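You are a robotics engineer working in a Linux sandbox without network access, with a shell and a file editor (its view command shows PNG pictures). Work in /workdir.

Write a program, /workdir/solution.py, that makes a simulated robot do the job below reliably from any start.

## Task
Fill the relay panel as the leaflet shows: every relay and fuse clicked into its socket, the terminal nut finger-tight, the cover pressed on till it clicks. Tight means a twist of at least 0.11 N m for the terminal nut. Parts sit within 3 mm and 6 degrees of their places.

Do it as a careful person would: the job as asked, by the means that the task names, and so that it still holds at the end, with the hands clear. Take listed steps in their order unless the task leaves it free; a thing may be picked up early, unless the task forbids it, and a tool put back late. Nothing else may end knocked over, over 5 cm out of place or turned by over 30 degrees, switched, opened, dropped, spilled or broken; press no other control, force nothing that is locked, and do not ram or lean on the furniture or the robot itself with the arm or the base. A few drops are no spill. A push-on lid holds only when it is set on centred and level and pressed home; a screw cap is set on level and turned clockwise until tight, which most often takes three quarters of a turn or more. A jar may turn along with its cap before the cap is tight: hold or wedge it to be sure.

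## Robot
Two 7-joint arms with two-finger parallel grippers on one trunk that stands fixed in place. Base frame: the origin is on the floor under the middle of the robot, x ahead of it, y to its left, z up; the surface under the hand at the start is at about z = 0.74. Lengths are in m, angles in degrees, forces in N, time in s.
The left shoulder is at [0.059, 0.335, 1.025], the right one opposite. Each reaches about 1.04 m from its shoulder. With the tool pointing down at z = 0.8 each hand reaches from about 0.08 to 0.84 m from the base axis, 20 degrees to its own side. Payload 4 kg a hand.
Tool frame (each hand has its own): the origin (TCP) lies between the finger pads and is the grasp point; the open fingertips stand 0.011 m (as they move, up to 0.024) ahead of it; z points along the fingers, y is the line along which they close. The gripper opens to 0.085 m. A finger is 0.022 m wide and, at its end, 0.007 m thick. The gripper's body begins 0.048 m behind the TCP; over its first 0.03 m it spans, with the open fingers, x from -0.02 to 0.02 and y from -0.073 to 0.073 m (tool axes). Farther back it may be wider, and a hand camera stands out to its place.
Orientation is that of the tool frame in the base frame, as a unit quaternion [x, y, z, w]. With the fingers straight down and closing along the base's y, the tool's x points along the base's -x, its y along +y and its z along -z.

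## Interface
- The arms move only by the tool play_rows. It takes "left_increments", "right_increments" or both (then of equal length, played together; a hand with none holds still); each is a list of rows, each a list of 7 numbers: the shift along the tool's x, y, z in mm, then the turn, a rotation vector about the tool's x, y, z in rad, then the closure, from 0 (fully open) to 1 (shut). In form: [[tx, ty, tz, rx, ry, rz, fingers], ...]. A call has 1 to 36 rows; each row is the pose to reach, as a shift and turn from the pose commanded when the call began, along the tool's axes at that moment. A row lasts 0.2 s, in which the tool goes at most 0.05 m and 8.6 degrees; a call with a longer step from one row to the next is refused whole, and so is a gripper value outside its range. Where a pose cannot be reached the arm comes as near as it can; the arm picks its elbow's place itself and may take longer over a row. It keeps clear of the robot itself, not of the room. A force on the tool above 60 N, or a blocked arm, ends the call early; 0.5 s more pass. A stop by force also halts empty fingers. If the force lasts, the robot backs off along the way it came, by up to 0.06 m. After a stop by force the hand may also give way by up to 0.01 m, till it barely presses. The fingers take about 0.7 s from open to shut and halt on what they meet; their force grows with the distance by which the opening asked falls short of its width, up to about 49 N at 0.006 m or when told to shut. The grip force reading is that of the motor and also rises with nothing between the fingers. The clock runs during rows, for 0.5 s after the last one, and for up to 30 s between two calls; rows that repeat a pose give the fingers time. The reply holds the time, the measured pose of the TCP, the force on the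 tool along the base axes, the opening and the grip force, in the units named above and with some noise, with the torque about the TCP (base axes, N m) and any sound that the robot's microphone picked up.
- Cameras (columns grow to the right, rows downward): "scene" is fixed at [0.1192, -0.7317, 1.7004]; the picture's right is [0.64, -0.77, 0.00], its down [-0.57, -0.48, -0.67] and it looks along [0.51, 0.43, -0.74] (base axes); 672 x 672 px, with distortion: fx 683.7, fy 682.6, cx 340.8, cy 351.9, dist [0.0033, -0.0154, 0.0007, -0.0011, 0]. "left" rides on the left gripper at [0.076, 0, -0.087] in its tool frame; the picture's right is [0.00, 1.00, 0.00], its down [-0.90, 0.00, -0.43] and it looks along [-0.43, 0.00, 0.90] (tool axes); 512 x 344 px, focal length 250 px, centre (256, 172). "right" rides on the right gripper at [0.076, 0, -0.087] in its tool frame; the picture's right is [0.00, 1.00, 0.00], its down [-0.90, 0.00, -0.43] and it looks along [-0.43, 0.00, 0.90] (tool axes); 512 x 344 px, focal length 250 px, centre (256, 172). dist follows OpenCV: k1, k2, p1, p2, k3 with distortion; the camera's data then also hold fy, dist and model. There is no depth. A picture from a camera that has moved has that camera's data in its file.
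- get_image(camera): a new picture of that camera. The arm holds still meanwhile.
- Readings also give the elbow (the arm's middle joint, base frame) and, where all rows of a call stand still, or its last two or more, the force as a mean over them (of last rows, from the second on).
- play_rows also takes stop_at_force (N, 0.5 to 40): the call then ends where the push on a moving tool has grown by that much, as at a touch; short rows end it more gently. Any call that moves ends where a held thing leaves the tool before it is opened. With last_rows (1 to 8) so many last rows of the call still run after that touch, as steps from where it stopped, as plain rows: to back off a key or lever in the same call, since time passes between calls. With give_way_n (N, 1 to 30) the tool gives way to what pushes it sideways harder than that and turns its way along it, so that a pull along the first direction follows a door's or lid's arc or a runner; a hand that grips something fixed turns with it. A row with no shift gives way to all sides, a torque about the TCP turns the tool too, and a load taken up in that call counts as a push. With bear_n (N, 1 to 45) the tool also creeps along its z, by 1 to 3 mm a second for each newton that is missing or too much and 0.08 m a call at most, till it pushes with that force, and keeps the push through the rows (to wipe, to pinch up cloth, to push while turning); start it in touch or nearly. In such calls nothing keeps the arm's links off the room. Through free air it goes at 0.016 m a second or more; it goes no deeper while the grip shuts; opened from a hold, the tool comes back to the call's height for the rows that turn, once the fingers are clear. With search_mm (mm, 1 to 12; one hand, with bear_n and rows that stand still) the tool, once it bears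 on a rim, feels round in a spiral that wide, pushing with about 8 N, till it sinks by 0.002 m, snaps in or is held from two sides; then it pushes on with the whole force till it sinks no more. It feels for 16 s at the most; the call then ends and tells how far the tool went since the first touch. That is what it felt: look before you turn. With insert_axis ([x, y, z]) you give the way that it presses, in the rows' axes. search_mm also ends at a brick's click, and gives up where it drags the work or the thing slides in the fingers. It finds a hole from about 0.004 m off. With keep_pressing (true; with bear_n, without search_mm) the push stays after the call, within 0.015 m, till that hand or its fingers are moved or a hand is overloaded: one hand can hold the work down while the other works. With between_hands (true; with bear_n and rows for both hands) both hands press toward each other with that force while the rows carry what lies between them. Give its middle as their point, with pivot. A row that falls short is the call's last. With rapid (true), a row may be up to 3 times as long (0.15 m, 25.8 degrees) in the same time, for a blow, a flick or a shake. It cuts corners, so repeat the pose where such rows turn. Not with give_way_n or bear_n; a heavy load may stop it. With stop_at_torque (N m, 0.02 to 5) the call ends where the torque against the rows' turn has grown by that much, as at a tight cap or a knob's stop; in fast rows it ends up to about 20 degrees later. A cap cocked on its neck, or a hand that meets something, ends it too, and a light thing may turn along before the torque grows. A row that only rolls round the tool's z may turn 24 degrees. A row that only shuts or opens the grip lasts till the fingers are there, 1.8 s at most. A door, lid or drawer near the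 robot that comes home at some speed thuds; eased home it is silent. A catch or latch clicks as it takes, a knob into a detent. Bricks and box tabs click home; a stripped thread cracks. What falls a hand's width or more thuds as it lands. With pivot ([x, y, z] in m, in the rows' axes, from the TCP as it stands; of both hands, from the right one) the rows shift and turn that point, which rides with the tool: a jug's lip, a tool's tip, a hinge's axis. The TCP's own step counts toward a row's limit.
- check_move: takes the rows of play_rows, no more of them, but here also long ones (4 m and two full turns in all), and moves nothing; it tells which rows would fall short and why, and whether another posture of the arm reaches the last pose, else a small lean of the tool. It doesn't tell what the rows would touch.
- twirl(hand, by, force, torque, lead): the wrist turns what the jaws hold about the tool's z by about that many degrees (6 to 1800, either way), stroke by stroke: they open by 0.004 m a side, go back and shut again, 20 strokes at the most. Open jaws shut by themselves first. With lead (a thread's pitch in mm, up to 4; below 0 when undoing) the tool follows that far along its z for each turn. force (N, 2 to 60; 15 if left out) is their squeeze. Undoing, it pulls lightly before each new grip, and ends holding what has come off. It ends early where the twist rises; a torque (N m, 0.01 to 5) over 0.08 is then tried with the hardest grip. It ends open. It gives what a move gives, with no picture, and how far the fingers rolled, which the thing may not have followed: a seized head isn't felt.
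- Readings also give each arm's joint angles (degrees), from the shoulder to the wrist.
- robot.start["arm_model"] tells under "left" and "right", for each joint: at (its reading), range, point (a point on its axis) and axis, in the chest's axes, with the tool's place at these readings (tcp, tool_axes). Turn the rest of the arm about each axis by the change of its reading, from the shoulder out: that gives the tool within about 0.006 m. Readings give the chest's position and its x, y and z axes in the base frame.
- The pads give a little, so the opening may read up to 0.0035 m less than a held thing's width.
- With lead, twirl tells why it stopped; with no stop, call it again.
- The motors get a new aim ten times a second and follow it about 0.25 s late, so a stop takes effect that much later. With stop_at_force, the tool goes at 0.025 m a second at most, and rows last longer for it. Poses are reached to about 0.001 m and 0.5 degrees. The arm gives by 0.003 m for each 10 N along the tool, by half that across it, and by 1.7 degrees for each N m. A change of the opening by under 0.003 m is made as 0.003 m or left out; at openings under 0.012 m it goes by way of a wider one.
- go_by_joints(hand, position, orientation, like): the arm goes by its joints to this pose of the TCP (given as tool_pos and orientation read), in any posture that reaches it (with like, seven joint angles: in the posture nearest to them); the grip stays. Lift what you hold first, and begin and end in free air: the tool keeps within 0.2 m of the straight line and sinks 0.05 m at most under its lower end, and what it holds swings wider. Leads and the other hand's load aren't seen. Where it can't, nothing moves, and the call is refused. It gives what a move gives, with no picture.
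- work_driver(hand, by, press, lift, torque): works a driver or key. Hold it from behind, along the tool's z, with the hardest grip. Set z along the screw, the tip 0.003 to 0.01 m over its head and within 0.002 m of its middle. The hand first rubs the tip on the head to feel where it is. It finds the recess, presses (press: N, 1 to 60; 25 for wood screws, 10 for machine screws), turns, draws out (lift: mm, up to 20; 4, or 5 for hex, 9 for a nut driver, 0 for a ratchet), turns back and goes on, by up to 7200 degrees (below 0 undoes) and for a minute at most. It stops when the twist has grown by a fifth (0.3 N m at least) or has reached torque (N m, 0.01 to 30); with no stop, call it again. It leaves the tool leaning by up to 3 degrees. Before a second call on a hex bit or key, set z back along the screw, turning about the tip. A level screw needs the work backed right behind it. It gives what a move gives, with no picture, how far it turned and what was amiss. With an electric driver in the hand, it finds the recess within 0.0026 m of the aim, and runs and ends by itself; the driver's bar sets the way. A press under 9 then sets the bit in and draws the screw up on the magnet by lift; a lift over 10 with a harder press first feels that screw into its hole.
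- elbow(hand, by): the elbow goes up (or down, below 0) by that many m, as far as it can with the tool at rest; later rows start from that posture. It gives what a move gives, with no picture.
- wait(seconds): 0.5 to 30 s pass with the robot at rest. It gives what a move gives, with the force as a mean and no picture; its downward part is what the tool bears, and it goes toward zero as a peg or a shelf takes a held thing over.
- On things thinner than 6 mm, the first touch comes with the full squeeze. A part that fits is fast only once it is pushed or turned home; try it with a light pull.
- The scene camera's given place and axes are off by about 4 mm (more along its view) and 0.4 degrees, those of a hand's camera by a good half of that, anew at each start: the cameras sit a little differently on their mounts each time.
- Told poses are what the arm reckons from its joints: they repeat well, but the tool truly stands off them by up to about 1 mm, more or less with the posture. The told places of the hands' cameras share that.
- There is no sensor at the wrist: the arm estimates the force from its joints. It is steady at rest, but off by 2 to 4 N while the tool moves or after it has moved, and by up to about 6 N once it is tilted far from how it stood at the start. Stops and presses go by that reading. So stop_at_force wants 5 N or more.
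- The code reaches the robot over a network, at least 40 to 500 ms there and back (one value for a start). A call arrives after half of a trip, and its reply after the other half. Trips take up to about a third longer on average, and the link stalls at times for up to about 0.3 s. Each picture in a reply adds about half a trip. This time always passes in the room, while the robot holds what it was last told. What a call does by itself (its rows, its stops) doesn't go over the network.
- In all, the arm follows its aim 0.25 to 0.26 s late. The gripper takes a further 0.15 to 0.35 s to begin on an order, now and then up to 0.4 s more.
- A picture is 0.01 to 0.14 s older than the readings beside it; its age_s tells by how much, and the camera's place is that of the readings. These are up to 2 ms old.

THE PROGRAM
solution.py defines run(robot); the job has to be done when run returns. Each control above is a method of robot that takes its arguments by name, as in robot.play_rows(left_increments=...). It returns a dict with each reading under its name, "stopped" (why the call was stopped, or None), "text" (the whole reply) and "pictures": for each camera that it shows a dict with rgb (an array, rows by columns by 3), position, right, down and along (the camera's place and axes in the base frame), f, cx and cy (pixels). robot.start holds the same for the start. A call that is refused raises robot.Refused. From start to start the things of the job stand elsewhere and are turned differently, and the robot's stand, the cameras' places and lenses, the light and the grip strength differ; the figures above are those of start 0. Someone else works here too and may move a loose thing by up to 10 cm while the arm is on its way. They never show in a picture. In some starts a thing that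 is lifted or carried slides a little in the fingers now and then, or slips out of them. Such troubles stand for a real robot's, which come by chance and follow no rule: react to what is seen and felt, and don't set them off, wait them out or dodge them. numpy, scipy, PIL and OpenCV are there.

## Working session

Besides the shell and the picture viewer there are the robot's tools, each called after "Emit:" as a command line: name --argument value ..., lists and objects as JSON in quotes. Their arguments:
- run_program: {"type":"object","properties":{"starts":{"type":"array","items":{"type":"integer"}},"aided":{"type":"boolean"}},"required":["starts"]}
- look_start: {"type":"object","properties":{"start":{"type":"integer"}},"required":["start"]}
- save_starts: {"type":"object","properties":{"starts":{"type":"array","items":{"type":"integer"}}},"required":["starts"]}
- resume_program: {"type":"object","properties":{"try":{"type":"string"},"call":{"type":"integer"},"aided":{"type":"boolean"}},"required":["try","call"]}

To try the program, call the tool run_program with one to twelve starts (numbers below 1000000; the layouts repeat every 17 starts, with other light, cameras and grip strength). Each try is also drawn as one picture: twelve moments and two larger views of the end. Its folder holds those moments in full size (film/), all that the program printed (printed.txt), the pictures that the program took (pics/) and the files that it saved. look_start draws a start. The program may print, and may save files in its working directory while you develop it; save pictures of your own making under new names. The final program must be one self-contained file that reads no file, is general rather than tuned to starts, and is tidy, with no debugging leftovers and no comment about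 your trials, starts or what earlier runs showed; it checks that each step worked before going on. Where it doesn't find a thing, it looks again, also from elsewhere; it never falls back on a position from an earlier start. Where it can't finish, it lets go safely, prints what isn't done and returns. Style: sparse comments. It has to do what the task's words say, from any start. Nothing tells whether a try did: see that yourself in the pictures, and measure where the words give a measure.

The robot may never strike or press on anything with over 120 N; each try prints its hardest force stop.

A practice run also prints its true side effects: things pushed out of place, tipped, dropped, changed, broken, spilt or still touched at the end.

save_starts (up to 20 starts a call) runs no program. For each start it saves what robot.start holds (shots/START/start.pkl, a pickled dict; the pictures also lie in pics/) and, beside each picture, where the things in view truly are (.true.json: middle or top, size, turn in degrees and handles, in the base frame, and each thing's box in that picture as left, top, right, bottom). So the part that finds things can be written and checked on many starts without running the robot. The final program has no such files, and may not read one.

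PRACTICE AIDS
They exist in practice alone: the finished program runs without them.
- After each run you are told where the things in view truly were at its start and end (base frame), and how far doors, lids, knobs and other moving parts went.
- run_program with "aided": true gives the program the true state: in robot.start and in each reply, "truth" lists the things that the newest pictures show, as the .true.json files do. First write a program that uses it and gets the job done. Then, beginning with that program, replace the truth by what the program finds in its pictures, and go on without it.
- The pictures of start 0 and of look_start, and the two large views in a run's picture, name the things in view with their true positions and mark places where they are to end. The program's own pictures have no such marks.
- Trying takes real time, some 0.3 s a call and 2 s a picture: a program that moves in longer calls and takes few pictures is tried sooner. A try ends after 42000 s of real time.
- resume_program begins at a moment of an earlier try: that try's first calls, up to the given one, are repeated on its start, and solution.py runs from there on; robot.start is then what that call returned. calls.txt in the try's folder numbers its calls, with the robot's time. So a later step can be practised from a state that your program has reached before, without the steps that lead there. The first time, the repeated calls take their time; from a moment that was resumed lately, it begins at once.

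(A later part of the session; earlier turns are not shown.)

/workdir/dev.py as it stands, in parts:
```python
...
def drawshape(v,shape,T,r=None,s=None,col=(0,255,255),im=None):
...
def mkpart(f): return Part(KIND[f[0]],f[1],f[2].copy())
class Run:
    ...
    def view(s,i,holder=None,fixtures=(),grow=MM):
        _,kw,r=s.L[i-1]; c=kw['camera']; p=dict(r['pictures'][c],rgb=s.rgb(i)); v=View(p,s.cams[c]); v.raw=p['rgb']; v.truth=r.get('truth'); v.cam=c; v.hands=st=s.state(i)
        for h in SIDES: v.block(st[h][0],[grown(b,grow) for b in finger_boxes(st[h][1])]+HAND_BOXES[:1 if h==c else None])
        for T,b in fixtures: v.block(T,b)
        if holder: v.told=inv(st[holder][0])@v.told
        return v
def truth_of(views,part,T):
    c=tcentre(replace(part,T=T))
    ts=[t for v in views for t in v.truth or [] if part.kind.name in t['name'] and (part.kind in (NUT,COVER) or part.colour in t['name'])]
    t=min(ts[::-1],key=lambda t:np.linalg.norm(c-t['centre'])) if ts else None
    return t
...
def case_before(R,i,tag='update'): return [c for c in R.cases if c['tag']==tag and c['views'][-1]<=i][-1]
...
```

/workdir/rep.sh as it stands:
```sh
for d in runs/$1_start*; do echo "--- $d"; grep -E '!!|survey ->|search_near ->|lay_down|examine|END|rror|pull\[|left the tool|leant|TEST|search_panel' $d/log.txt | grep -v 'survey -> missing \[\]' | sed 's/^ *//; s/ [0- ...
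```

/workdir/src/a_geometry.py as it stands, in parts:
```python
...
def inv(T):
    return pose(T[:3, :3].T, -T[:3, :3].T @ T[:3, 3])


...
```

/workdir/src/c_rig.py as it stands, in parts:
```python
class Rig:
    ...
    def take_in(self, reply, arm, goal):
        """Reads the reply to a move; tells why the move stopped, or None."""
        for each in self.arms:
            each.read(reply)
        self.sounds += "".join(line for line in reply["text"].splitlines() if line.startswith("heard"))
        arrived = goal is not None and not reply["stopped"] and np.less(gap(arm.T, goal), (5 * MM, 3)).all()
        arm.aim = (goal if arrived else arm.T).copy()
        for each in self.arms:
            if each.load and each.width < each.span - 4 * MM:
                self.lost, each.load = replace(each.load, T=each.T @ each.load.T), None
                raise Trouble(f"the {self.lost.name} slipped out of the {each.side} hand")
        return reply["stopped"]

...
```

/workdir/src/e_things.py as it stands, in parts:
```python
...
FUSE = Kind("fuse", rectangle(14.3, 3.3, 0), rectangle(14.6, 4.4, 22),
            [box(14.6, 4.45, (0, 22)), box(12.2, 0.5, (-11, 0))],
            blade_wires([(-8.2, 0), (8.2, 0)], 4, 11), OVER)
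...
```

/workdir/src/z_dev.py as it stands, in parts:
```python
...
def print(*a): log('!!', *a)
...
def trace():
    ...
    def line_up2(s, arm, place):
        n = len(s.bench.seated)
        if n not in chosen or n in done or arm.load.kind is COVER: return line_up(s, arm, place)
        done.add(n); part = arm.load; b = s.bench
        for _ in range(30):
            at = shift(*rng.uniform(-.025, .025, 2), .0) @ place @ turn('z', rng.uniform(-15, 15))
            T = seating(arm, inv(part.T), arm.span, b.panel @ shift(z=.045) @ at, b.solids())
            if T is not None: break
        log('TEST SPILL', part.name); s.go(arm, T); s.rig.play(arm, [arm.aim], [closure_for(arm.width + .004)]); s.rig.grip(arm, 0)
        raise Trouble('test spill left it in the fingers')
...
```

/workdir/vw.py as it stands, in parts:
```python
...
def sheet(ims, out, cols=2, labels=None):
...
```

Emit:
run_program --starts '[1,2,3,4,6,7,9,10,12,13,15,16]' --aided true

```text
start 1: the program ran to its end; ended at 2998 s after 1255 calls; force stops 0; side effects: none; picture: runs/019_start1/film.png
truly, at the start (base frame, m): grey panel relay middle [0.759, 0.406, 0.754], turned -154.0 degrees; black panel relay middle [0.676, 0.57, 0.754], turned -76.0 degrees; purple panel relay middle [0.747, 0.531, 0.754], turned 173.0 degrees; black panel relay middle [0.431, 0.477, 0.754], turned 156.0 degrees; grey panel relay middle [0.721, 0.063, 0.756], turned -97.0 degrees; green thirty amp fuse middle [0.423, 0.066, 0.744], turned 111.0 degrees; blue sixty amp fuse middle [0.578, 0.216, 0.749], turned -48.0 degrees; yellow twenty amp fuse middle [0.503, 0.301, 0.744], turned -66.0 degrees; red fifty amp fuse middle [0.415, 0.197, 0.744], turned -134.0 degrees; orange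 forty amp fuse middle [0.662, 0.504, 0.744], turned 116.0 degrees; red fifty amp fuse middle [0.383, 0.379, 0.744], turned 72.0 degrees; yellow twenty amp fuse middle [0.73, 0.204, 0.744], turned 104.0 degrees; orange forty amp fuse middle [0.397, 0.137, 0.744], turned 131.0 degrees; green thirty amp fuse middle [0.573, 0.268, 0.765], turned -31.0 degrees; blue sixty amp fuse middle [0.729, 0.15, 0.744], turned 39.0 degrees; terminal nut middle [0.462, -0.128, 0.749], turned -159.0 degrees
truly, at the end (base frame, m): grey panel relay middle [0.666, -0.038, 0.79], turned 90.0 degrees; black panel relay middle [0.666, 0.008, 0.79], turned 90.0 degrees; purple panel relay middle [0.666, 0.054, 0.79], turned 90.0 degrees; black panel relay middle [0.666, 0.1, 0.79], turned 90.0 degrees; grey panel relay middle [0.666, 0.146, 0.79], turned -90.0 degrees; green thirty amp fuse middle [0.612, 0.008, 0.788], turned 90.0 degrees; blue sixty amp fuse middle [0.612, -0.038, 0.788], turned -90.0 degrees; yellow twenty amp fuse middle [0.612, 0.1, 0.788], turned 90.0 degrees; red fifty amp fuse middle [0.612, 0.146, 0.788], turned 90.0 degrees; orange forty amp fuse middle [0.573, -0.038, 0.788], turned -90.0 degrees; red fifty amp fuse middle [0.573, 0.008, 0.788], turned -90.0 degrees; yellow twenty amp fuse middle [0.573, 0.054, 0.788], turned 90.0 degrees; orange forty amp fuse middle [0.612, 0.054, 0.788], turned -90.0 degrees; green thirty amp fuse middle [0.573, 0.146, 0.788], turned -90.0 degrees; blue sixty amp fuse middle [0.573, 0.101, 0.788], turned 90.0 degrees; terminal nut middle [0.592, -0.072, 0.794], turned -135.0 degrees
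seated 17 clock 2998 real 2403 cpu 96

start 2: the program ran to its end; ended at 2583 s after 1156 calls; force stops 0; side effects: none; picture: runs/019_start2/film.png
truly, at the start (base frame, m): grey panel relay middle [0.375, 0.297, 0.754], turned -74.0 degrees; black panel relay middle [0.507, 0.121, 0.757], turned 178.0 degrees; purple panel relay middle [0.807, 0.237, 0.754], turned -14.0 degrees; black panel relay middle [0.389, 0.037, 0.754], turned 143.0 degrees; grey panel relay middle [0.476, 0.027, 0.754], turned -117.0 degrees; green thirty amp fuse middle [0.705, 0.242, 0.751], turned 38.0 degrees; blue sixty amp fuse middle [0.766, 0.175, 0.744], turned 119.0 degrees; yellow twenty amp fuse middle [0.438, 0.279, 0.744], turned -41.0 degrees; red fifty amp fuse middle [0.403, -0.123, 0.744], turned 36.0 degrees; orange forty amp fuse middle [0.472, -0.11, 0.744], turned 53.0 degrees; red fifty amp fuse middle [0.421, 0.373, 0.744], turned 97.0 degrees; yellow twenty amp fuse middle [0.605, 0.354, 0.744], turned 4.0 degrees; orange forty amp fuse middle [0.759, 0.084, 0.744], turned -120.0 degrees; green thirty amp fuse middle [0.37, 0.142, 0.744], turned 56.0 degrees; blue sixty amp fuse middle [0.763, -0.06, 0.744], turned 53.0 degrees; terminal nut middle [0.451, -0.423, 0.749], turned 17.0 degrees
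truly, at the end (base frame, m): grey panel relay middle [0.666, -0.003, 0.79], turned 90.0 degrees; black panel relay middle [0.666, -0.05, 0.79], turned 90.0 degrees; purple panel relay middle [0.666, -0.095, 0.79], turned 90.0 degrees; black panel relay middle [0.666, -0.141, 0.791], turned 90.0 degrees; grey panel relay middle [0.666, -0.187, 0.79], turned 90.0 degrees; green thirty amp fuse middle [0.573, -0.003, 0.788], turned -90.0 degrees; blue sixty amp fuse middle [0.573, -0.049, 0.788], turned 90.0 degrees; yellow twenty amp fuse middle [0.612, -0.05, 0.788], turned 90.0 degrees; red fifty amp fuse middle [0.612, -0.004, 0.788], turned 90.0 degrees; orange forty amp fuse middle [0.612, -0.096, 0.788], turned -90.0 degrees; red fifty amp fuse middle [0.573, -0.141, 0.788], turned 90.0 degrees; yellow twenty amp fuse middle [0.573, -0.096, 0.788], turned -90.0 degrees; orange forty amp fuse middle [0.573, -0.187, 0.788], turned 90.0 degrees; green thirty amp fuse middle [0.612, -0.141, 0.788], turned 90.0 degrees; blue sixty amp fuse middle [0.612, -0.187, 0.788], turned 90.0 degrees; terminal nut middle [0.592, -0.222, 0.794], turned 47.0 degrees
seated 17 clock 2583 real 2098 cpu 48

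start 3: the program ran to its end; ended at 4257 s after 1740 calls; force stops 0; side effects: none; picture: runs/019_start3/film.png
truly, at the start (base frame, m): grey panel relay middle [0.623, 0.182, 0.762], turned 178.0 degrees; black panel relay middle [0.623, 0.008, 0.758], turned -102.0 degrees; purple panel relay middle [0.747, -0.127, 0.754], turned -79.0 degrees; black panel relay middle [0.571, 0.006, 0.758], turned 84.0 degrees; grey panel relay middle [0.442, -0.05, 0.754], turned -119.0 degrees; green thirty amp fuse middle [0.513, 0.038, 0.749], turned -136.0 degrees; blue sixty amp fuse middle [0.772, 0.34, 0.744], turned -44.0 degrees; yellow twenty amp fuse middle [0.7, 0.055, 0.749], turned -113.0 degrees; red fifty amp fuse middle [0.55, 0.217, 0.763], turned 1.0 degrees; orange forty amp fuse middle [0.511, -0.091, 0.744], turned -79.0 degrees; red fifty amp fuse middle [0.38, 0.025, 0.744], turned 127.0 degrees; yellow twenty amp fuse middle [0.6, 0.382, 0.744], turned 87.0 degrees; orange forty amp fuse middle [0.414, 0.184, 0.744], turned -178.0 degrees; green thirty amp fuse middle [0.46, 0.089, 0.744], turned 71.0 degrees; blue sixty amp fuse middle [0.494, 0.188, 0.744], turned -132.0 degrees; terminal nut middle [0.468, -0.243, 0.749], turned 80.0 degrees
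truly, at the end (base frame, m): grey panel relay middle [0.666, -0.238, 0.79], turned -90.0 degrees; black panel relay middle [0.666, -0.1, 0.79], turned -90.0 degrees; purple panel relay middle [0.666, -0.146, 0.79], turned -90.0 degrees; black panel relay middle [0.666, -0.192, 0.79], turned 90.0 degrees; grey panel relay middle [0.666, -0.054, 0.79], turned -90.0 degrees; green thirty amp fuse middle [0.573, -0.054, 0.788], turned 90.0 degrees; blue sixty amp fuse middle [0.612, -0.238, 0.788], turned 90.0 degrees; yellow twenty amp fuse middle [0.573, -0.146, 0.788], turned 90.0 degrees; red fifty amp fuse middle [0.591, -0.202, 0.781], turned -178.0 degrees; orange forty amp fuse middle [0.573, -0.238, 0.788], turned 90.0 degrees; red fifty amp fuse middle [0.612, -0.054, 0.788], turned 90.0 degrees; yellow twenty amp fuse middle [0.612, -0.1, 0.788], turned 90.0 degrees; orange forty amp fuse middle [0.612, -0.146, 0.788], turned 90.0 degrees; green thirty amp fuse middle [0.612, -0.191, 0.788], turned 90.0 degrees; blue sixty amp fuse middle [0.573, -0.1, 0.788], turned 90.0 degrees; terminal nut middle [0.468, -0.243, 0.749], turned 80.0 degrees
seated 14 clock 4256 real 3694 cpu 757

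start 4: the program ran to its end; ended at 3254 s after 1420 calls; force stops 0; side effects: none; picture: runs/019_start4/film.png
truly, at the start (base frame, m): grey panel relay middle [0.737, -0.126, 0.754], turned -22.0 degrees; black panel relay middle [0.661, 0.242, 0.754], turned -162.0 degrees; purple panel relay middle [0.722, 0.152, 0.759], turned -26.0 degrees; black panel relay middle [0.678, 0.298, 0.754], turned -169.0 degrees; grey panel relay middle [0.444, 0.098, 0.754], turned 136.0 degrees; green thirty amp fuse middle [0.839, 0.119, 0.744], turned -74.0 degrees; blue sixty amp fuse middle [0.732, 0.009, 0.744], turned 117.0 degrees; yellow twenty amp fuse middle [0.731, -0.065, 0.744], turned 119.0 degrees; red fifty amp fuse middle [0.506, -0.152, 0.744], turned 99.0 degrees; orange forty amp fuse middle [0.343, -0.08, 0.744], turned -98.0 degrees; red fifty amp fuse middle [0.727, -0.218, 0.744], turned 177.0 degrees; yellow twenty amp fuse middle [0.397, 0.262, 0.744], turned 46.0 degrees; orange forty amp fuse middle [0.499, -0.058, 0.744], turned 41.0 degrees; green thirty amp fuse middle [0.473, 0.018, 0.744], turned 134.0 degrees; blue sixty amp fuse middle [0.875, 0.057, 0.744], turned -40.0 degrees; terminal nut middle [0.462, -0.164, 0.749], turned 46.0 degrees
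truly, at the end (base frame, m): grey panel relay middle [0.666, -0.288, 0.79], turned 90.0 degrees; black panel relay middle [0.666, -0.242, 0.79], turned -90.0 degrees; purple panel relay middle [0.666, -0.196, 0.79], turned 90.0 degrees; black panel relay middle [0.666, -0.15, 0.79], turned 90.0 degrees; grey panel relay middle [0.666, -0.103, 0.79], turned 90.0 degrees; green thirty amp fuse middle [0.573, -0.104, 0.788], turned 90.0 degrees; blue sixty amp fuse middle [0.612, -0.287, 0.788], turned 90.0 degrees; yellow twenty amp fuse middle [0.573, -0.196, 0.788], turned 90.0 degrees; red fifty amp fuse middle [0.573, -0.242, 0.788], turned -90.0 degrees; orange forty amp fuse middle [0.612, -0.196, 0.788], turned 90.0 degrees; red fifty amp fuse middle [0.612, -0.103, 0.788], turned 90.0 degrees; yellow twenty amp fuse middle [0.612, -0.149, 0.788], turned 90.0 degrees; orange forty amp fuse middle [0.573, -0.288, 0.788], turned 90.0 degrees; green thirty amp fuse middle [0.612, -0.242, 0.788], turned 90.0 degrees; blue sixty amp fuse middle [0.573, -0.149, 0.788], turned 90.0 degrees; terminal nut middle [0.592, -0.322, 0.794], turned 48.0 degrees
seated 17 clock 3253 real 2621 cpu 70

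start 6: the program ran to its end; ended at 2857 s after 1234 calls; force stops 0; side effects: none; picture: runs/019_start6/film.png
truly, at the start (base frame, m): grey panel relay middle [0.678, 0.334, 0.758], turned 89.0 degrees; black panel relay middle [0.627, 0.342, 0.754], turned -160.0 degrees; purple panel relay middle [0.473, 0.013, 0.754], turned 78.0 degrees; black panel relay middle [0.396, 0.167, 0.754], turned 122.0 degrees; grey panel relay middle [0.574, 0.061, 0.754], turned 85.0 degrees; green thirty amp fuse middle [0.826, 0.275, 0.744], turned -96.0 degrees; blue sixty amp fuse middle [0.705, 0.2, 0.749], turned -146.0 degrees; yellow twenty amp fuse middle [0.472, 0.185, 0.744], turned 49.0 degrees; red fifty amp fuse middle [0.761, 0.018, 0.744], turned -117.0 degrees; orange forty amp fuse middle [0.59, 0.356, 0.744], turned -113.0 degrees; red fifty amp fuse middle [0.753, -0.136, 0.744], turned 16.0 degrees; yellow twenty amp fuse middle [0.661, 0.409, 0.744], turned -28.0 degrees; orange forty amp fuse middle [0.645, 0.057, 0.744], turned -110.0 degrees; green thirty amp fuse middle [0.448, 0.238, 0.744], turned -87.0 degrees; blue sixty amp fuse middle [0.371, 0.026, 0.744], turned 67.0 degrees; terminal nut middle [0.512, -0.214, 0.749], turned 33.0 degrees
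truly, at the end (base frame, m): grey panel relay middle [0.666, -0.188, 0.79], turned 90.0 degrees; black panel relay middle [0.666, -0.142, 0.79], turned 90.0 degrees; purple panel relay middle [0.666, -0.096, 0.79], turned 90.0 degrees; black panel relay middle [0.666, -0.05, 0.79], turned 90.0 degrees; grey panel relay middle [0.666, -0.004, 0.79], turned 90.0 degrees; green thirty amp fuse middle [0.573, -0.004, 0.788], turned 90.0 degrees; blue sixty amp fuse middle [0.573, -0.05, 0.788], turned 90.0 degrees; yellow twenty amp fuse middle [0.612, -0.05, 0.788], turned 90.0 degrees; red fifty amp fuse middle [0.612, -0.004, 0.788], turned -90.0 degrees; orange forty amp fuse middle [0.612, -0.097, 0.788], turned 90.0 degrees; red fifty amp fuse middle [0.573, -0.142, 0.788], turned 90.0 degrees; yellow twenty amp fuse middle [0.573, -0.095, 0.788], turned 90.0 degrees; orange forty amp fuse middle [0.573, -0.187, 0.788], turned 90.0 degrees; green thirty amp fuse middle [0.612, -0.142, 0.788], turned 90.0 degrees; blue sixty amp fuse middle [0.612, -0.187, 0.788], turned 90.0 degrees; terminal nut middle [0.592, -0.222, 0.794], turned -46.0 degrees
seated 17 clock 2856 real 2330 cpu 57

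start 7: the program ran to its end; ended at 2821 s after 1329 calls; force stops 0; side effects: none; picture: runs/019_start7/film.png
truly, at the start (base frame, m): grey panel relay middle [0.671, 0.371, 0.754], turned 59.0 degrees; black panel relay middle [0.524, 0.376, 0.754], turned -28.0 degrees; purple panel relay middle [0.732, 0.098, 0.754], turned 111.0 degrees; black panel relay middle [0.508, 0.152, 0.758], turned 164.0 degrees; grey panel relay middle [0.764, 0.313, 0.754], turned -74.0 degrees; green thirty amp fuse middle [0.866, 0.173, 0.744], turned 48.0 degrees; blue sixty amp fuse middle [0.361, 0.112, 0.744], turned -122.0 degrees; yellow twenty amp fuse middle [0.701, 0.174, 0.75], turned 104.0 degrees; red fifty amp fuse middle [0.505, -0.089, 0.744], turned -71.0 degrees; orange forty amp fuse middle [0.696, 0.232, 0.751], turned -94.0 degrees; red fifty amp fuse middle [0.76, -0.043, 0.744], turned -115.0 degrees; yellow twenty amp fuse middle [0.466, 0.291, 0.744], turned -154.0 degrees; orange forty amp fuse middle [0.428, -0.015, 0.744], turned -86.0 degrees; green thirty amp fuse middle [0.759, 0.201, 0.744], turned 66.0 degrees; blue sixty amp fuse middle [0.476, -0.008, 0.744], turned 132.0 degrees; terminal nut middle [0.744, -0.26, 0.749], turned 151.0 degrees
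truly, at the end (base frame, m): grey panel relay middle [0.666, -0.003, 0.79], turned 90.0 degrees; black panel relay middle [0.666, -0.142, 0.79], turned 90.0 degrees; purple panel relay middle [0.666, -0.096, 0.79], turned 90.0 degrees; black panel relay middle [0.666, -0.049, 0.79], turned -90.0 degrees; grey panel relay middle [0.666, -0.188, 0.79], turned 90.0 degrees; green thirty amp fuse middle [0.573, -0.003, 0.788], turned -90.0 degrees; blue sixty amp fuse middle [0.612, -0.187, 0.788], turned 90.0 degrees; yellow twenty amp fuse middle [0.573, -0.095, 0.788], turned 90.0 degrees; red fifty amp fuse middle [0.612, -0.004, 0.788], turned 90.0 degrees; orange forty amp fuse middle [0.612, -0.095, 0.788], turned 90.0 degrees; red fifty amp fuse middle [0.573, -0.142, 0.788], turned 90.0 degrees; yellow twenty amp fuse middle [0.612, -0.05, 0.788], turned 90.0 degrees; orange forty amp fuse middle [0.594, -0.127, 0.781], turned -3.0 degrees; green thirty amp fuse middle [0.612, -0.142, 0.788], turned -90.0 degrees; blue sixty amp fuse middle [0.573, -0.05, 0.788], turned -90.0 degrees; terminal nut middle [0.744, -0.26, 0.749], turned 151.0 degrees
seated 14 clock 2821 real 2481 cpu 426

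start 9: the program ran to its end; ended at 3002 s after 1371 calls; force stops 0; side effects: none; picture: runs/019_start9/film.png
truly, at the start (base frame, m): grey panel relay middle [0.403, 0.063, 0.754], turned 164.0 degrees; black panel relay middle [0.417, 0.248, 0.754], turned -170.0 degrees; purple panel relay middle [0.489, -0.106, 0.754], turned 172.0 degrees; black panel relay middle [0.44, 0.12, 0.754], turned 25.0 degrees; grey panel relay middle [0.514, 0.36, 0.754], turned 147.0 degrees; green thirty amp fuse middle [0.487, 0.162, 0.744], turned 83.0 degrees; blue sixty amp fuse middle [0.522, 0.009, 0.748], turned -97.0 degrees; yellow twenty amp fuse middle [0.404, 0.369, 0.744], turned 87.0 degrees; red fifty amp fuse middle [0.406, -0.132, 0.744], turned 136.0 degrees; orange forty amp fuse middle [0.455, 0.043, 0.744], turned 115.0 degrees; red fifty amp fuse middle [0.684, 0.232, 0.752], turned -166.0 degrees; yellow twenty amp fuse middle [0.623, 0.293, 0.757], turned -81.0 degrees; orange forty amp fuse middle [0.697, 0.141, 0.744], turned 36.0 degrees; green thirty amp fuse middle [0.743, 0.409, 0.748], turned -129.0 degrees; blue sixty amp fuse middle [0.579, 0.194, 0.749], turned 165.0 degrees; terminal nut middle [0.735, -0.214, 0.749], turned 137.0 degrees
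truly, at the end (base frame, m): grey panel relay middle [0.666, 0.046, 0.79], turned -90.0 degrees; black panel relay middle [0.666, -0.092, 0.79], turned -90.0 degrees; purple panel relay middle [0.666, -0.046, 0.79], turned 90.0 degrees; black panel relay middle [0.666, 0.0, 0.79], turned 90.0 degrees; grey panel relay middle [0.666, -0.138, 0.79], turned 90.0 degrees; green thirty amp fuse middle [0.612, -0.092, 0.788], turned 90.0 degrees; blue sixty amp fuse middle [0.612, -0.138, 0.788], turned 90.0 degrees; yellow twenty amp fuse middle [0.612, 0.0, 0.788], turned 90.0 degrees; red fifty amp fuse middle [0.612, 0.046, 0.788], turned -90.0 degrees; orange forty amp fuse middle [0.591, -0.03, 0.781], turned 7.0 degrees; red fifty amp fuse middle [0.573, -0.091, 0.788], turned 90.0 degrees; yellow twenty amp fuse middle [0.573, -0.046, 0.788], turned -90.0 degrees; orange forty amp fuse middle [0.612, -0.046, 0.788], turned 90.0 degrees; green thirty amp fuse middle [0.573, 0.046, 0.788], turned -90.0 degrees; blue sixty amp fuse middle [0.573, 0.0, 0.788], turned -90.0 degrees; terminal nut middle [0.735, -0.214, 0.749], turned 137.0 degrees
seated 14 clock 3001 real 2386 cpu 126

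start 10: the program ran to its end; ended at 2721 s after 1195 calls; force stops 0; side effects: none; picture: runs/019_start10/film.png
truly, at the start (base frame, m): grey panel relay middle [0.553, 0.063, 0.754], turned -174.0 degrees; black panel relay middle [0.343, 0.043, 0.754], turned 10.0 degrees; purple panel relay middle [0.423, -0.039, 0.754], turned -148.0 degrees; black panel relay middle [0.765, -0.021, 0.754], turned 146.0 degrees; grey panel relay middle [0.443, 0.141, 0.754], turned -97.0 degrees; green thirty amp fuse middle [0.707, 0.247, 0.747], turned -90.0 degrees; blue sixty amp fuse middle [0.405, -0.166, 0.744], turned -47.0 degrees; yellow twenty amp fuse middle [0.783, 0.263, 0.744], turned 61.0 degrees; red fifty amp fuse middle [0.665, 0.054, 0.748], turned -38.0 degrees; orange forty amp fuse middle [0.519, -0.134, 0.748], turned -79.0 degrees; red fifty amp fuse middle [0.774, 0.166, 0.744], turned -78.0 degrees; yellow twenty amp fuse middle [0.598, 0.368, 0.744], turned 104.0 degrees; orange forty amp fuse middle [0.512, 0.162, 0.749], turned -142.0 degrees; green thirty amp fuse middle [0.483, -0.046, 0.744], turned 101.0 degrees; blue sixty amp fuse middle [0.387, 0.241, 0.744], turned 25.0 degrees; terminal nut middle [0.498, -0.307, 0.749], turned -52.0 degrees
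truly, at the end (base frame, m): grey panel relay middle [0.666, -0.188, 0.79], turned 90.0 degrees; black panel relay middle [0.666, -0.05, 0.79], turned 90.0 degrees; purple panel relay middle [0.666, -0.095, 0.79], turned 90.0 degrees; black panel relay middle [0.666, -0.141, 0.79], turned 90.0 degrees; grey panel relay middle [0.666, -0.003, 0.79], turned 90.0 degrees; green thirty amp fuse middle [0.573, -0.003, 0.788], turned -90.0 degrees; blue sixty amp fuse middle [0.573, -0.05, 0.788], turned 90.0 degrees; yellow twenty amp fuse middle [0.573, -0.095, 0.788], turned 90.0 degrees; red fifty amp fuse middle [0.573, -0.141, 0.788], turned 90.0 degrees; orange forty amp fuse middle [0.612, -0.095, 0.788], turned 90.0 degrees; red fifty amp fuse middle [0.612, -0.004, 0.788], turned 90.0 degrees; yellow twenty amp fuse middle [0.612, -0.049, 0.788], turned 90.0 degrees; orange forty amp fuse middle [0.573, -0.187, 0.788], turned 90.0 degrees; green thirty amp fuse middle [0.612, -0.141, 0.788], turned 90.0 degrees; blue sixty amp fuse middle [0.612, -0.187, 0.788], turned 90.0 degrees; terminal nut middle [0.592, -0.222, 0.794], turned -92.0 degrees
seated 17 clock 2720 real 2190 cpu 53

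start 12: the program ran to its end; ended at 2995 s after 1304 calls; force stops 0; side effects: none; picture: runs/019_start12/film.png
truly, at the start (base frame, m): grey panel relay middle [0.599, 0.298, 0.754], turned -2.0 degrees; black panel relay middle [0.616, 0.176, 0.762], turned 163.0 degrees; purple panel relay middle [0.734, 0.015, 0.754], turned -145.0 degrees; black panel relay middle [0.321, 0.053, 0.754], turned -141.0 degrees; grey panel relay middle [0.425, -0.12, 0.754], turned -115.0 degrees; green thirty amp fuse middle [0.448, -0.207, 0.744], turned 36.0 degrees; blue sixty amp fuse middle [0.352, -0.057, 0.744], turned 53.0 degrees; yellow twenty amp fuse middle [0.453, 0.015, 0.744], turned 129.0 degrees; red fifty amp fuse middle [0.418, -0.032, 0.744], turned -5.0 degrees; orange forty amp fuse middle [0.454, 0.102, 0.744], turned 23.0 degrees; red fifty amp fuse middle [0.497, -0.155, 0.744], turned -102.0 degrees; yellow twenty amp fuse middle [0.624, 0.021, 0.76], turned 4.0 degrees; orange forty amp fuse middle [0.755, -0.164, 0.744], turned -97.0 degrees; green thirty amp fuse middle [0.795, 0.146, 0.744], turned 169.0 degrees; blue sixty amp fuse middle [0.813, 0.231, 0.744], turned -26.0 degrees; terminal nut middle [0.493, -0.326, 0.749], turned -20.0 degrees
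truly, at the end (base frame, m): grey panel relay middle [0.666, -0.103, 0.79], turned 90.0 degrees; black panel relay middle [0.666, -0.241, 0.79], turned -90.0 degrees; purple panel relay middle [0.666, -0.195, 0.79], turned 90.0 degrees; black panel relay middle [0.666, -0.149, 0.79], turned 90.0 degrees; grey panel relay middle [0.666, -0.287, 0.79], turned 90.0 degrees; green thirty amp fuse middle [0.612, -0.241, 0.788], turned 90.0 degrees; blue sixty amp fuse middle [0.612, -0.287, 0.788], turned 90.0 degrees; yellow twenty amp fuse middle [0.612, -0.149, 0.788], turned 90.0 degrees; red fifty amp fuse middle [0.612, -0.104, 0.788], turned 90.0 degrees; orange forty amp fuse middle [0.612, -0.195, 0.788], turned 90.0 degrees; red fifty amp fuse middle [0.573, -0.241, 0.788], turned 90.0 degrees; yellow twenty amp fuse middle [0.573, -0.195, 0.788], turned -90.0 degrees; orange forty amp fuse middle [0.573, -0.287, 0.788], turned 90.0 degrees; green thirty amp fuse middle [0.573, -0.104, 0.788], turned 90.0 degrees; blue sixty amp fuse middle [0.573, -0.149, 0.788], turned 90.0 degrees; terminal nut middle [0.592, -0.322, 0.794], turned 135.0 degrees
seated 17 clock 2995 real 2411 cpu 55

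start 13: the program ran to its end; ended at 2917 s after 1200 calls; force stops 0; side effects: none; picture: runs/019_start13/film.png
truly, at the start (base frame, m): grey panel relay middle [0.667, 0.274, 0.762], turned -127.0 degrees; black panel relay middle [0.499, -0.016, 0.754], turned 6.0 degrees; purple panel relay middle [0.67, 0.388, 0.754], turned -180.0 degrees; black panel relay middle [0.558, 0.109, 0.758], turned -173.0 degrees; grey panel relay middle [0.462, 0.037, 0.754], turned -101.0 degrees; green thirty amp fuse middle [0.521, -0.19, 0.744], turned -89.0 degrees; blue sixty amp fuse middle [0.538, 0.372, 0.744], turned 164.0 degrees; yellow twenty amp fuse middle [0.384, 0.117, 0.744], turned 84.0 degrees; red fifty amp fuse middle [0.87, 0.227, 0.744], turned 57.0 degrees; orange forty amp fuse middle [0.482, 0.134, 0.744], turned 127.0 degrees; red fifty amp fuse middle [0.763, 0.164, 0.744], turned 90.0 degrees; yellow twenty amp fuse middle [0.553, 0.05, 0.744], turned -129.0 degrees; orange forty amp fuse middle [0.774, 0.087, 0.744], turned -107.0 degrees; green thirty amp fuse middle [0.55, 0.254, 0.744], turned -42.0 degrees; blue sixty amp fuse middle [0.699, 0.22, 0.761], turned 0.0 degrees; terminal nut middle [0.44, -0.159, 0.749], turned 135.0 degrees
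truly, at the end (base frame, m): grey panel relay middle [0.716, -0.188, 0.791], turned 90.0 degrees; black panel relay middle [0.716, -0.05, 0.79], turned 90.0 degrees; purple panel relay middle [0.716, -0.096, 0.79], turned 90.0 degrees; black panel relay middle [0.716, -0.142, 0.79], turned 90.0 degrees; grey panel relay middle [0.716, -0.004, 0.79], turned 90.0 degrees; green thirty amp fuse middle [0.623, -0.004, 0.788], turned -90.0 degrees; blue sixty amp fuse middle [0.662, -0.188, 0.788], turned 90.0 degrees; yellow twenty amp fuse middle [0.623, -0.096, 0.788], turned 90.0 degrees; red fifty amp fuse middle [0.623, -0.142, 0.788], turned 90.0 degrees; orange forty amp fuse middle [0.662, -0.096, 0.788], turned 90.0 degrees; red fifty amp fuse middle [0.662, -0.004, 0.788], turned -90.0 degrees; yellow twenty amp fuse middle [0.662, -0.05, 0.788], turned 90.0 degrees; orange forty amp fuse middle [0.623, -0.188, 0.788], turned 90.0 degrees; green thirty amp fuse middle [0.662, -0.141, 0.788], turned 90.0 degrees; blue sixty amp fuse middle [0.623, -0.05, 0.788], turned 90.0 degrees; terminal nut middle [0.642, -0.222, 0.794], turned 135.0 degrees
seated 17 clock 2916 real 2303 cpu 50

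start 15: the program ran to its end; ended at 3799 s after 1857 calls; force stops 0; side effects: none; picture: runs/019_start15/film.png
truly, at the start (base frame, m): grey panel relay middle [0.477, 0.394, 0.754], turned -23.0 degrees; black panel relay middle [0.695, 0.481, 0.754], turned -161.0 degrees; purple panel relay middle [0.498, 0.048, 0.754], turned 32.0 degrees; black panel relay middle [0.761, 0.248, 0.758], turned -18.0 degrees; grey panel relay middle [0.493, 0.3, 0.754], turned 174.0 degrees; green thirty amp fuse middle [0.556, 0.267, 0.747], turned 39.0 degrees; blue sixty amp fuse middle [0.437, 0.155, 0.744], turned 111.0 degrees; yellow twenty amp fuse middle [0.818, 0.413, 0.744], turned 57.0 degrees; red fifty amp fuse middle [0.672, 0.359, 0.752], turned -8.0 degrees; orange forty amp fuse middle [0.586, 0.36, 0.765], turned -112.0 degrees; red fifty amp fuse middle [0.562, -0.109, 0.744], turned -102.0 degrees; yellow twenty amp fuse middle [0.697, 0.156, 0.748], turned -67.0 degrees; orange forty amp fuse middle [0.748, 0.147, 0.752], turned 7.0 degrees; green thirty amp fuse middle [0.761, 0.171, 0.744], turned -21.0 degrees; blue sixty amp fuse middle [0.571, 0.176, 0.75], turned -43.0 degrees; terminal nut middle [0.718, -0.286, 0.749], turned -158.0 degrees
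truly, at the end (base frame, m): grey panel relay middle [0.716, -0.088, 0.791], turned 90.0 degrees; black panel relay middle [0.716, 0.05, 0.79], turned 90.0 degrees; purple panel relay middle [0.716, 0.004, 0.79], turned -90.0 degrees; black panel relay middle [0.716, -0.041, 0.79], turned -90.0 degrees; grey panel relay middle [0.716, 0.097, 0.791], turned -90.0 degrees; green thirty amp fuse middle [0.662, -0.042, 0.788], turned 90.0 degrees; blue sixty amp fuse middle [0.623, 0.05, 0.788], turned -90.0 degrees; yellow twenty amp fuse middle [0.662, 0.05, 0.788], turned -90.0 degrees; red fifty amp fuse middle [0.623, -0.042, 0.788], turned -90.0 degrees; orange forty amp fuse middle [0.662, 0.005, 0.788], turned 90.0 degrees; red fifty amp fuse middle [0.662, 0.096, 0.788], turned 90.0 degrees; yellow twenty amp fuse middle [0.623, 0.004, 0.788], turned 90.0 degrees; orange forty amp fuse middle [0.623, -0.087, 0.789], turned -90.0 degrees; green thirty amp fuse middle [0.623, 0.097, 0.788], turned 90.0 degrees; blue sixty amp fuse middle [0.662, -0.087, 0.788], turned 90.0 degrees; terminal nut middle [0.642, -0.122, 0.794], turned 173.0 degrees
seated 17 clock 3799 real 3108 cpu 116

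start 16: the program ran to its end; ended at 3250 s after 1587 calls; force stops 0; side effects: none; picture: runs/019_start16/film.png
truly, at the start (base frame, m): grey panel relay middle [0.531, 0.098, 0.754], turned -173.0 degrees; black panel relay middle [0.618, 0.185, 0.767], turned 14.0 degrees; purple panel relay middle [0.404, 0.076, 0.754], turned 104.0 degrees; black panel relay middle [0.442, -0.067, 0.754], turned 179.0 degrees; grey panel relay middle [0.452, -0.011, 0.754], turned -75.0 degrees; green thirty amp fuse middle [0.563, -0.017, 0.747], turned -30.0 degrees; blue sixty amp fuse middle [0.485, -0.119, 0.744], turned -43.0 degrees; yellow twenty amp fuse middle [0.773, 0.179, 0.744], turned 96.0 degrees; red fifty amp fuse middle [0.744, 0.261, 0.752], turned -88.0 degrees; orange forty amp fuse middle [0.484, 0.154, 0.744], turned -81.0 degrees; red fifty amp fuse middle [0.376, 0.152, 0.744], turned 134.0 degrees; yellow twenty amp fuse middle [0.658, 0.071, 0.748], turned 158.0 degrees; orange forty amp fuse middle [0.805, 0.091, 0.744], turned -123.0 degrees; green thirty amp fuse middle [0.657, 0.043, 0.751], turned -95.0 degrees; blue sixty amp fuse middle [0.401, 0.274, 0.744], turned 150.0 degrees; terminal nut middle [0.595, -0.29, 0.749], turned -49.0 degrees
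truly, at the end (base frame, m): grey panel relay middle [0.716, -0.188, 0.79], turned 90.0 degrees; black panel relay middle [0.716, -0.142, 0.791], turned 90.0 degrees; purple panel relay middle [0.716, -0.096, 0.791], turned 90.0 degrees; black panel relay middle [0.716, -0.049, 0.79], turned 90.0 degrees; grey panel relay middle [0.716, -0.004, 0.791], turned 90.0 degrees; green thirty amp fuse middle [0.662, -0.141, 0.788], turned -90.0 degrees; blue sixty amp fuse middle [0.662, -0.188, 0.788], turned 90.0 degrees; yellow twenty amp fuse middle [0.662, -0.049, 0.788], turned 90.0 degrees; red fifty amp fuse middle [0.623, -0.142, 0.788], turned 90.0 degrees; orange forty amp fuse middle [0.662, -0.096, 0.788], turned 90.0 degrees; red fifty amp fuse middle [0.662, -0.004, 0.788], turned 90.0 degrees; yellow twenty amp fuse middle [0.623, -0.096, 0.788], turned 90.0 degrees; orange forty amp fuse middle [0.623, -0.187, 0.789], turned 90.0 degrees; green thirty amp fuse middle [0.623, -0.004, 0.788], turned 90.0 degrees; blue sixty amp fuse middle [0.623, -0.05, 0.788], turned -90.0 degrees; terminal nut middle [0.642, -0.222, 0.794], turned -91.0 degrees
seated 17 clock 3249 real 2628 cpu 77
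```

```bash
cd /workdir; for d in runs/019_start*; do echo "--- $d"; grep -E '!!|leant|TEST|search_panel|survey ->|rror' $d/log.txt | grep -v 'survey -> missing \[\]' | sed 's/^ *//; s/ [0-9.]* */ /; s/Setback: //; s/TEST SPILL/SP/; s/slipped out of the/slip/' | cut -c1-75 | awk '/ SP /{printf "%s; ", $0; getline; next} {printf "%s; ", $0}' | sed 's/!! //g; s/the //g; s/ hand\.//g; s/All parts.*/OK/' | cut -c1-900; echo; done
```

```text
--- runs/019_start1
78 187.8  fingers did not get grey relay (opening 32 mm).; 90 222.1  fingers met something on their way to grey relay.; 166 386.7   SP black relay; 203 459.5  search_panel -> ['black relay at [0.614 0.011 0.803] q0.13 tilt1; 270 611.2   SP purple relay; 366 815.6  fingers did not get black relay (opening 0 mm).; 559 SP orange fuse; 646 SP green fuse; 729 SP blue fuse; 761 fingertips did not meet blue fuse.; 1253 OK

--- runs/019_start10
89 196.2   SP grey relay; 173 374.9   SP black relay; 208 436.5  search_panel -> ['black relay at [ 0.639 -0.121  0.789] q0.09 ti; 772 SP red fuse; 794 red fuse is not where it was seen.; 928 SP orange fuse; 1019 SP nut; 1193 OK

--- runs/019_start12
161 350.3  fingers did not get purple relay (opening 0 mm).; 235 507.1   SP black relay; 345 724.2   SP grey relay; 369 768.5  grey relay slip right; 507 fingers did not get yellow fuse (opening 0 mm).; 567 fingers did not get orange fuse (opening 0 mm).; 813 SP blue fuse; 900 SP yellow fuse; 951 yellow fuse slip left; 1119 SP nut; 1302 OK

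--- runs/019_start13
79 179.6  fingers did not get grey relay (opening 0 mm).; 235 525.4   SP black relay; 365 816.7   SP grey relay; 478 SP red fuse; 648 SP green fuse; 802 SP green fuse; 831 green fuse slip right; 911 blue fuse has slid in fingers.; 1198 OK

--- runs/019_start15
60 140.4 survey -> missing [('fuse', 'green')]; 209 442.2   SP purple relay; 221 468.7  a pose is out of right arm's reach.; 370 749.1  black relay cannot be handed over as it is held.; 373 754.0  black relay cannot be handed over as it is held.; 374 754.0  black relay cannot be handed over as it is held.; 407 803.8   SP black relay; 442 872.6  search_panel -> ['black relay at [ 0.662 -0.089  0.791] q0.13 ti; 459 927.3  black relay did not click home.; 497 994.8  left arm finds no clear way.; 497 994.8  left arm finds no clear way.; 518 grey relay slip left; 589 black relay cannot be handed over as it is held.; 592 black relay cannot be handed over as it is held.; 593 black relay cannot be handed over as it is held.; 617 black relay cannot be handed over as it is held.; 620 black relay cannot be handed over as it is held.; 621 black relay cannot be handed over as it is held.; 645 black r

--- runs/019_start16
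75 154.3  grey relay slip left; 113 221.3   SP grey relay; 118 238.7  a pose is out of left arm's reach.; 203 389.7   SP black relay; 236 443.2  search_panel -> ['black relay at [ 0.68  -0.031  0.79 ] q0.14 ti; 381 755.3  left hand did not get there (stopped in row 1 (left hand); 524 green fuse is not where it was seen.; 566 SP green fuse; 622 fingers did not get green fuse (opening 0 mm).; 803 blue fuse slip left; 849 SP blue fuse; 1018 SP yellow fuse; 1055 yellow fuse cannot be handed over as it is held.; 1077 left arm finds no clear way.; 1077 left arm finds no clear way.; 1121 yellow fuse slip left; 1462 cover did not click home.; 1469 cover did not click home.; 1476 cover did not click home.; 1506 cover did not click home.; 1513 cover did not click home.; 1520 cover did not click home.; 1541 cover slip right; 1575 cover did not click home.; 1585 OK

--- runs/019_start2
89 191.5   SP grey relay; 173 358.2   SP black relay; 326 653.6  grey relay is not where it was seen.; 344 692.2  fingers did not get grey relay (opening 0 mm).; 362 715.6  fingers did not get grey relay (opening 0 mm).; 380 756.9  fingers did not get grey relay (opening 0 mm).; 386 777.5  grey relay is not where it was seen.; 403 818.5  search_panel -> ['grey relay at [ 0.632 -0.057  0.789] q0.39 til; 649 SP blue fuse; 790 SP blue fuse; 875 SP yellow fuse; 1154 OK

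--- runs/019_start3
59 133.3 survey -> missing [('relay', 'grey')]; 260 588.4   SP black relay; 323 715.8  grey relay is not where it was seen.; 336 742.0  a pose is out of right arm's reach.; 347 760.5  a pose is out of right arm's reach.; 354 776.3  grey relay is not where it was seen.; 458 SP grey relay; 730 SP blue fuse; 777 blue fuse slip left; 1017 SP red fuse; 1235 right hand did not get there (out of reach).; 1252 fingertips did not meet red fuse.; 1252 red fuse cannot be gripped.; 1285 orange fuse has slid in fingers.; 1457 right hand did not get there (out of reach).; 1457 red fuse cannot be gripped.; 1731 right hand did not get there (out of reach).; 1737 there is no room to grip red fuse.; 1737 red fuse cannot be gripped.; 1738 Not done: red fuse, nut, cover.; 

--- runs/019_start4
129 302.9   SP black relay; 158 360.8  search_panel -> ['black relay at [ 0.676 -0.254  0.79 ] q0.24 ti; 174 433.2  black relay did not click home.; 184 455.0  black relay cannot be handed over as it is held.; 185 455.0  black relay cannot be handed over as it is held.; 258 622.9   SP purple relay; 407 919.3  fingers met something on their way to grey relay.; 498 SP red fuse; 534 fingers did not get red fuse (opening 22 mm).; 554 fingers did not get red fuse (opening 23 mm).; 838 SP green fuse; 938 a pose is out of left arm's reach.; 1157 SP red fuse; 1418 OK

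--- runs/019_start6
159 349.5  fingers did not get purple relay (opening 0 mm).; 197 414.3   SP purple relay; 282 581.0   SP black relay; 372 785.8  grey relay did not click home.; 427 911.4  red fuse slip right; 584 SP green fuse; 757 SP blue fuse; 857 SP yellow fuse; 977 red fuse slip right; 1232 OK

--- runs/019_start7
89 166.8   SP grey relay; 117 231.4  search_panel -> ['grey relay at [0.673 0.005 0.802] q0.17 tilt4 ; 153 299.6  fingers did not get black relay (opening 0 mm).; 200 365.3   SP black relay; 326 586.0  black relay slip right; 449 786.0  fingers did not get red fuse (opening 0 mm).; 556 965.8   SP orange fuse; 670 blue fuse slip left; 797 SP blue fuse; 917 a pose is out of right arm's reach.; 985 a pose is out of right arm's reach.; 1070 fingers met something on their way to red fuse.; 1167 there is no room to grip orange fuse.; 1167 orange fuse cannot be gripped.; 1246 there is no room to grip orange fuse.; 1246 orange fuse cannot be gripped.; 1325 there is no room to grip orange fuse.; 1325 orange fuse cannot be gripped.; 1327 Not done: orange fuse, nut, cover.; 

--- runs/019_start9
90 187.5   SP grey relay; 125 267.1  fingers met something on their way to grey relay.; 131 278.2  grey relay cannot be handed over as it is held.; 198 411.7   SP black relay; 235 482.4  search_panel -> ['black relay at [ 0.637 -0.012  0.787] q0.14 ti; 277 566.4  search_panel -> ['black relay at [ 0.637 -0.012  0.787] q0.14 ti; 321 655.6  search_panel -> ['black relay at [ 0.637 -0.012  0.787] q0.14 ti; 447 914.7   SP red fuse; 588 SP orange fuse; 777 SP green fuse; 826 green fuse has slid in fingers.; 862 fingers did not get blue fuse (opening 0 mm).; 957 fingers did not get blue fuse (opening 0 mm).; 976 fingertips did not meet blue fuse.; 995 fingertips did not meet blue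 fuse.; 1014 fingertips did not meet blue fuse.; 1132 yellow fuse cannot be handed over as it is held.; 1133 yellow fuse cannot be handed over as it is held.; 1134 yellow fuse cannot be handed over as it is held.; 1154
```

```bash
cd /workdir && cat > t.py <<'E'
from dev import *
ims=[]
for s,col,i in ((3,'red',1250),(7,'orange',1166),(9,'orange',1300)):
    R=Run(f'019_start{s}'); c=case_before(R,i)
    p=[mkpart(f) for f in c['after'] if f[1]==col and f[0]=='fuse']
    V=[R.view(j,None,c['fixtures']) for j in c['views']]
    for q in p:
        print(s,c['views'],np.round(inv(R.panel)@q.T,3)[:3].tolist(),truth_of(V,q,q.T))
    q=p[0]
    for v in V[:3]: ims.append(drawshape(v,FUSE.whole,q.T,.05,400))
sheet(ims,'o.png',3)
E
OMP_NUM_THREADS=1 python t.py; awk '$1>=1017 && $1<=1260' runs/019_start3/log.txt | cut -c1-170 | grep -v 'heard\|short\|note'| head -50
```

```text
3 [1237, 1239, 1241] [[0.871, 0.491, -0.001, -0.03], [-0.028, 0.047, -0.999, -0.023], [-0.49, 0.87, 0.054, 0.041]] {'name': 'red fifty amp fuse', 'centre': [0.591, -0.188, 0.781], 'size': [0.029, 0.009, 0.033], 'yaw': 179.0, 'tilt': 87, 'foot_top_z': [0.769, 0.793]}
7 [1140, 1142, 1144] [[0.868, 0.496, 0.014, -0.026], [-0.018, 0.003, 1.0, -0.023], [0.496, -0.868, 0.011, 0.041]] {'name': 'orange forty amp fuse', 'centre': [0.594, -0.127, 0.781], 'size': [0.029, 0.009, 0.033], 'yaw': -2.0, 'tilt': 87, 'foot_top_z': [0.769, 0.793]}
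9 [1222, 1224, 1226] [[0.87, -0.476, -0.131, -0.028], [0.154, 0.009, 0.988, 0.025], [-0.469, -0.88, 0.081, 0.041]] {'name': 'orange forty amp fuse', 'centre': [0.591, -0.03, 0.781], 'size': [0.029, 0.009, 0.033], 'yaw': 7.0, 'tilt': 86, 'foot_top_z': [0.768, 0.793]}
1017 2184.9  insert right
1017 2184.9   TEST SPILL red fuse
1023 2198.5  !! Setback: the red fuse slipped out of the right hand.
1023 2198.5  search_near [ 0.589 -0.183  0.839]
1032 2212.9  search_near -> missing []
1032 2212.9  plan -> red fuse at [ 0.591 -0.191  0.782] q0.62 tilt73 err [ 0.8 -1.3  0.7] t73 right top c10.0 w0 o0 lean0 pull[-13. -22.   0.]
1032 2212.9  pick red fuse
1039 2232.8   plan -> red fuse at [ 0.591 -0.191  0.781] q0.61 tilt75 err [ 1.  -1.2  0.2] t73 right top c10.0 w0 o0 lean0 pull[-13. -22.   0.]
1047 2258.2  search_near [ 0.58  -0.211  0.783]
1056 2269.8  search_near -> missing []
1056 2269.8  plan -> red fuse at [ 0.592 -0.188  0.781] q0.64 tilt88 err [ 0.6 -1.7  0.2] t87 right high c10.0 w0 o0 lean0 pull[ -0. -25.   0.]
1056 2269.8  pick red fuse
1063 2295.5   plan -> red fuse at [ 0.592 -0.187  0.781] q0.56 tilt88 err [ 0.8 -1.4  0.2] t87 right high c10.0 w0 o0 lean0 pull[ -0. -25.   0.]
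1069 2323.1  search_near [ 0.591 -0.21   0.781]
1078 2335.6  search_near -> missing []
1078 2335.6  plan -> red fuse at [ 0.591 -0.192  0.781] q0.62 tilt88 err [ 0.8 -1.5  0.2] t87 right high c10.0 w0 o0 lean0 pull[ 0. 25.  0.]
1078 2335.6  pick red fuse
1085 2363.4   plan -> red fuse at [ 0.591 -0.191  0.78 ] q0.67 tilt87 err [ 0.6 -1.5 -0.6] t87 right high c10.0 w0 o0 lean0 pull[ 0. 25.  0.]
1091 2382.4  search_near [ 0.591 -0.179  0.781]
1100 2401.6  search_near -> missing []
1100 2401.6  plan -> red fuse at [ 0.591 -0.178  0.781] q0.59 tilt83 err [ 0.2 -1.4 -0.2] t84 right high c10.0 w0 o0 lean0 pull[ 0. 25.  0.]
1100 2401.6  pick red fuse
1107 2429.6   plan -> red fuse at [ 0.591 -0.178  0.78 ] q0.64 tilt84 err [ 0.4 -1.3 -0.8] t84 right high c10.0 w0 o0 lean0 pull[ 0. 25.  0.]
1113 2458.3  search_near [ 0.591 -0.166  0.781]
1122 2478.5  search_near -> missing []
1122 2478.5  plan -> red fuse at [ 0.592 -0.173  0.783] q0.57 tilt85 err [ 0.3 -2.   1.5] t87 right top c10.0 w0 o0 lean0 pull[ 0. 25.  0.]
1122 2478.5  pick red fuse
1129 2506.3   plan -> red fuse at [ 0.592 -0.173  0.781] q0.62 tilt87 err [-0.2 -2.   0.1] t87 right top c10.0 w0 o0 lean0 pull[ 0. 25.  0.]
1137 2536.2  search_near [ 0.591 -0.161  0.781]
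1146 2554.6  search_near -> missing []
1146 2554.6  plan -> red fuse at [ 0.592 -0.174  0.781] q0.60 tilt79 err [ 0.7 -1.5  1.2] t81 right high c10.0 w0 o0 lean0 pull[ -0. -25.   0.]
1146 2554.6  pick red fuse
1153 2572.3   plan -> red fuse at [ 0.592 -0.173  0.781] q0.55 tilt84 err [ 0.9 -1.4  1.1] t81 right top c10.0 w0 o0 lean0 pull[-13. -22.   0.]
1161 2605.3  search_near [ 0.583 -0.194  0.782]
1170 2616.4  search_near -> missing []
1170 2616.4  plan -> red fuse at [ 0.591 -0.174  0.782] q0.59 tilt87 err [ 0.5 -2.2  0.5] t87 right high c10.0 w0 o0 lean0 pull[ -0. -25.   0.]
1170 2616.4  pick red fuse
1177 2641.9   plan -> red fuse at [ 0.592 -0.174  0.782] q0.58 tilt89 err [ 1.  -2.2  0.7] t87 right high c10.0 w0 o0 lean0 pull[ -0. -25.   0.]
1183 2671.5  search_near [ 0.592 -0.197  0.782]
1192 2681.6  search_near -> missing []
1192 2681.6  plan -> red fuse at [ 0.59  -0.178  0.782] q0.61 tilt87 err [ 0.2 -1.5  0.7] t87 right top c10.0 w0 o0 lean0 pull[ -0. -25.   0.]
1192 2681.6  pick red fuse
1199 2697.1   plan -> red fuse at [ 0.59  -0.178  0.782] q0.59 tilt87 err [ 0.5 -1.5  0.7] t87 right top c10.0 w0 o0 lean0 pull[ -0. -25.   0.]
1207 2719.5  search_near [ 0.591 -0.201  0.782]
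1216 2729.6  search_near -> missing []
1216 2729.6  plan -> red fuse at [ 0.591 -0.19   0.781] q0.62 tilt86 err [-0.3 -2.   0.2] t87 right top c10.0 w0 o0 lean0 pull[ -0. -25.   0.]
1216 2729.6  pick red fuse
1223 2745.1   plan -> red fuse at [ 0.591 -0.19   0.781] q0.59 tilt87 err [ 0.3 -2.2  0.4] t87 right top c10.0 w0 o0 lean0 pull[ 0. 25.  0.]
1235 2790.1  !! Setback: the right hand did not get there (out of reach).
1235 2790.1  plan -> red fuse at [ 0.591 -0.19   0.781] q0.68 tilt86 err [-0.3 -2.   0.4] t87 right top c10.0 w0 o0 lean0 pull[ -0. -25.   0.]
```

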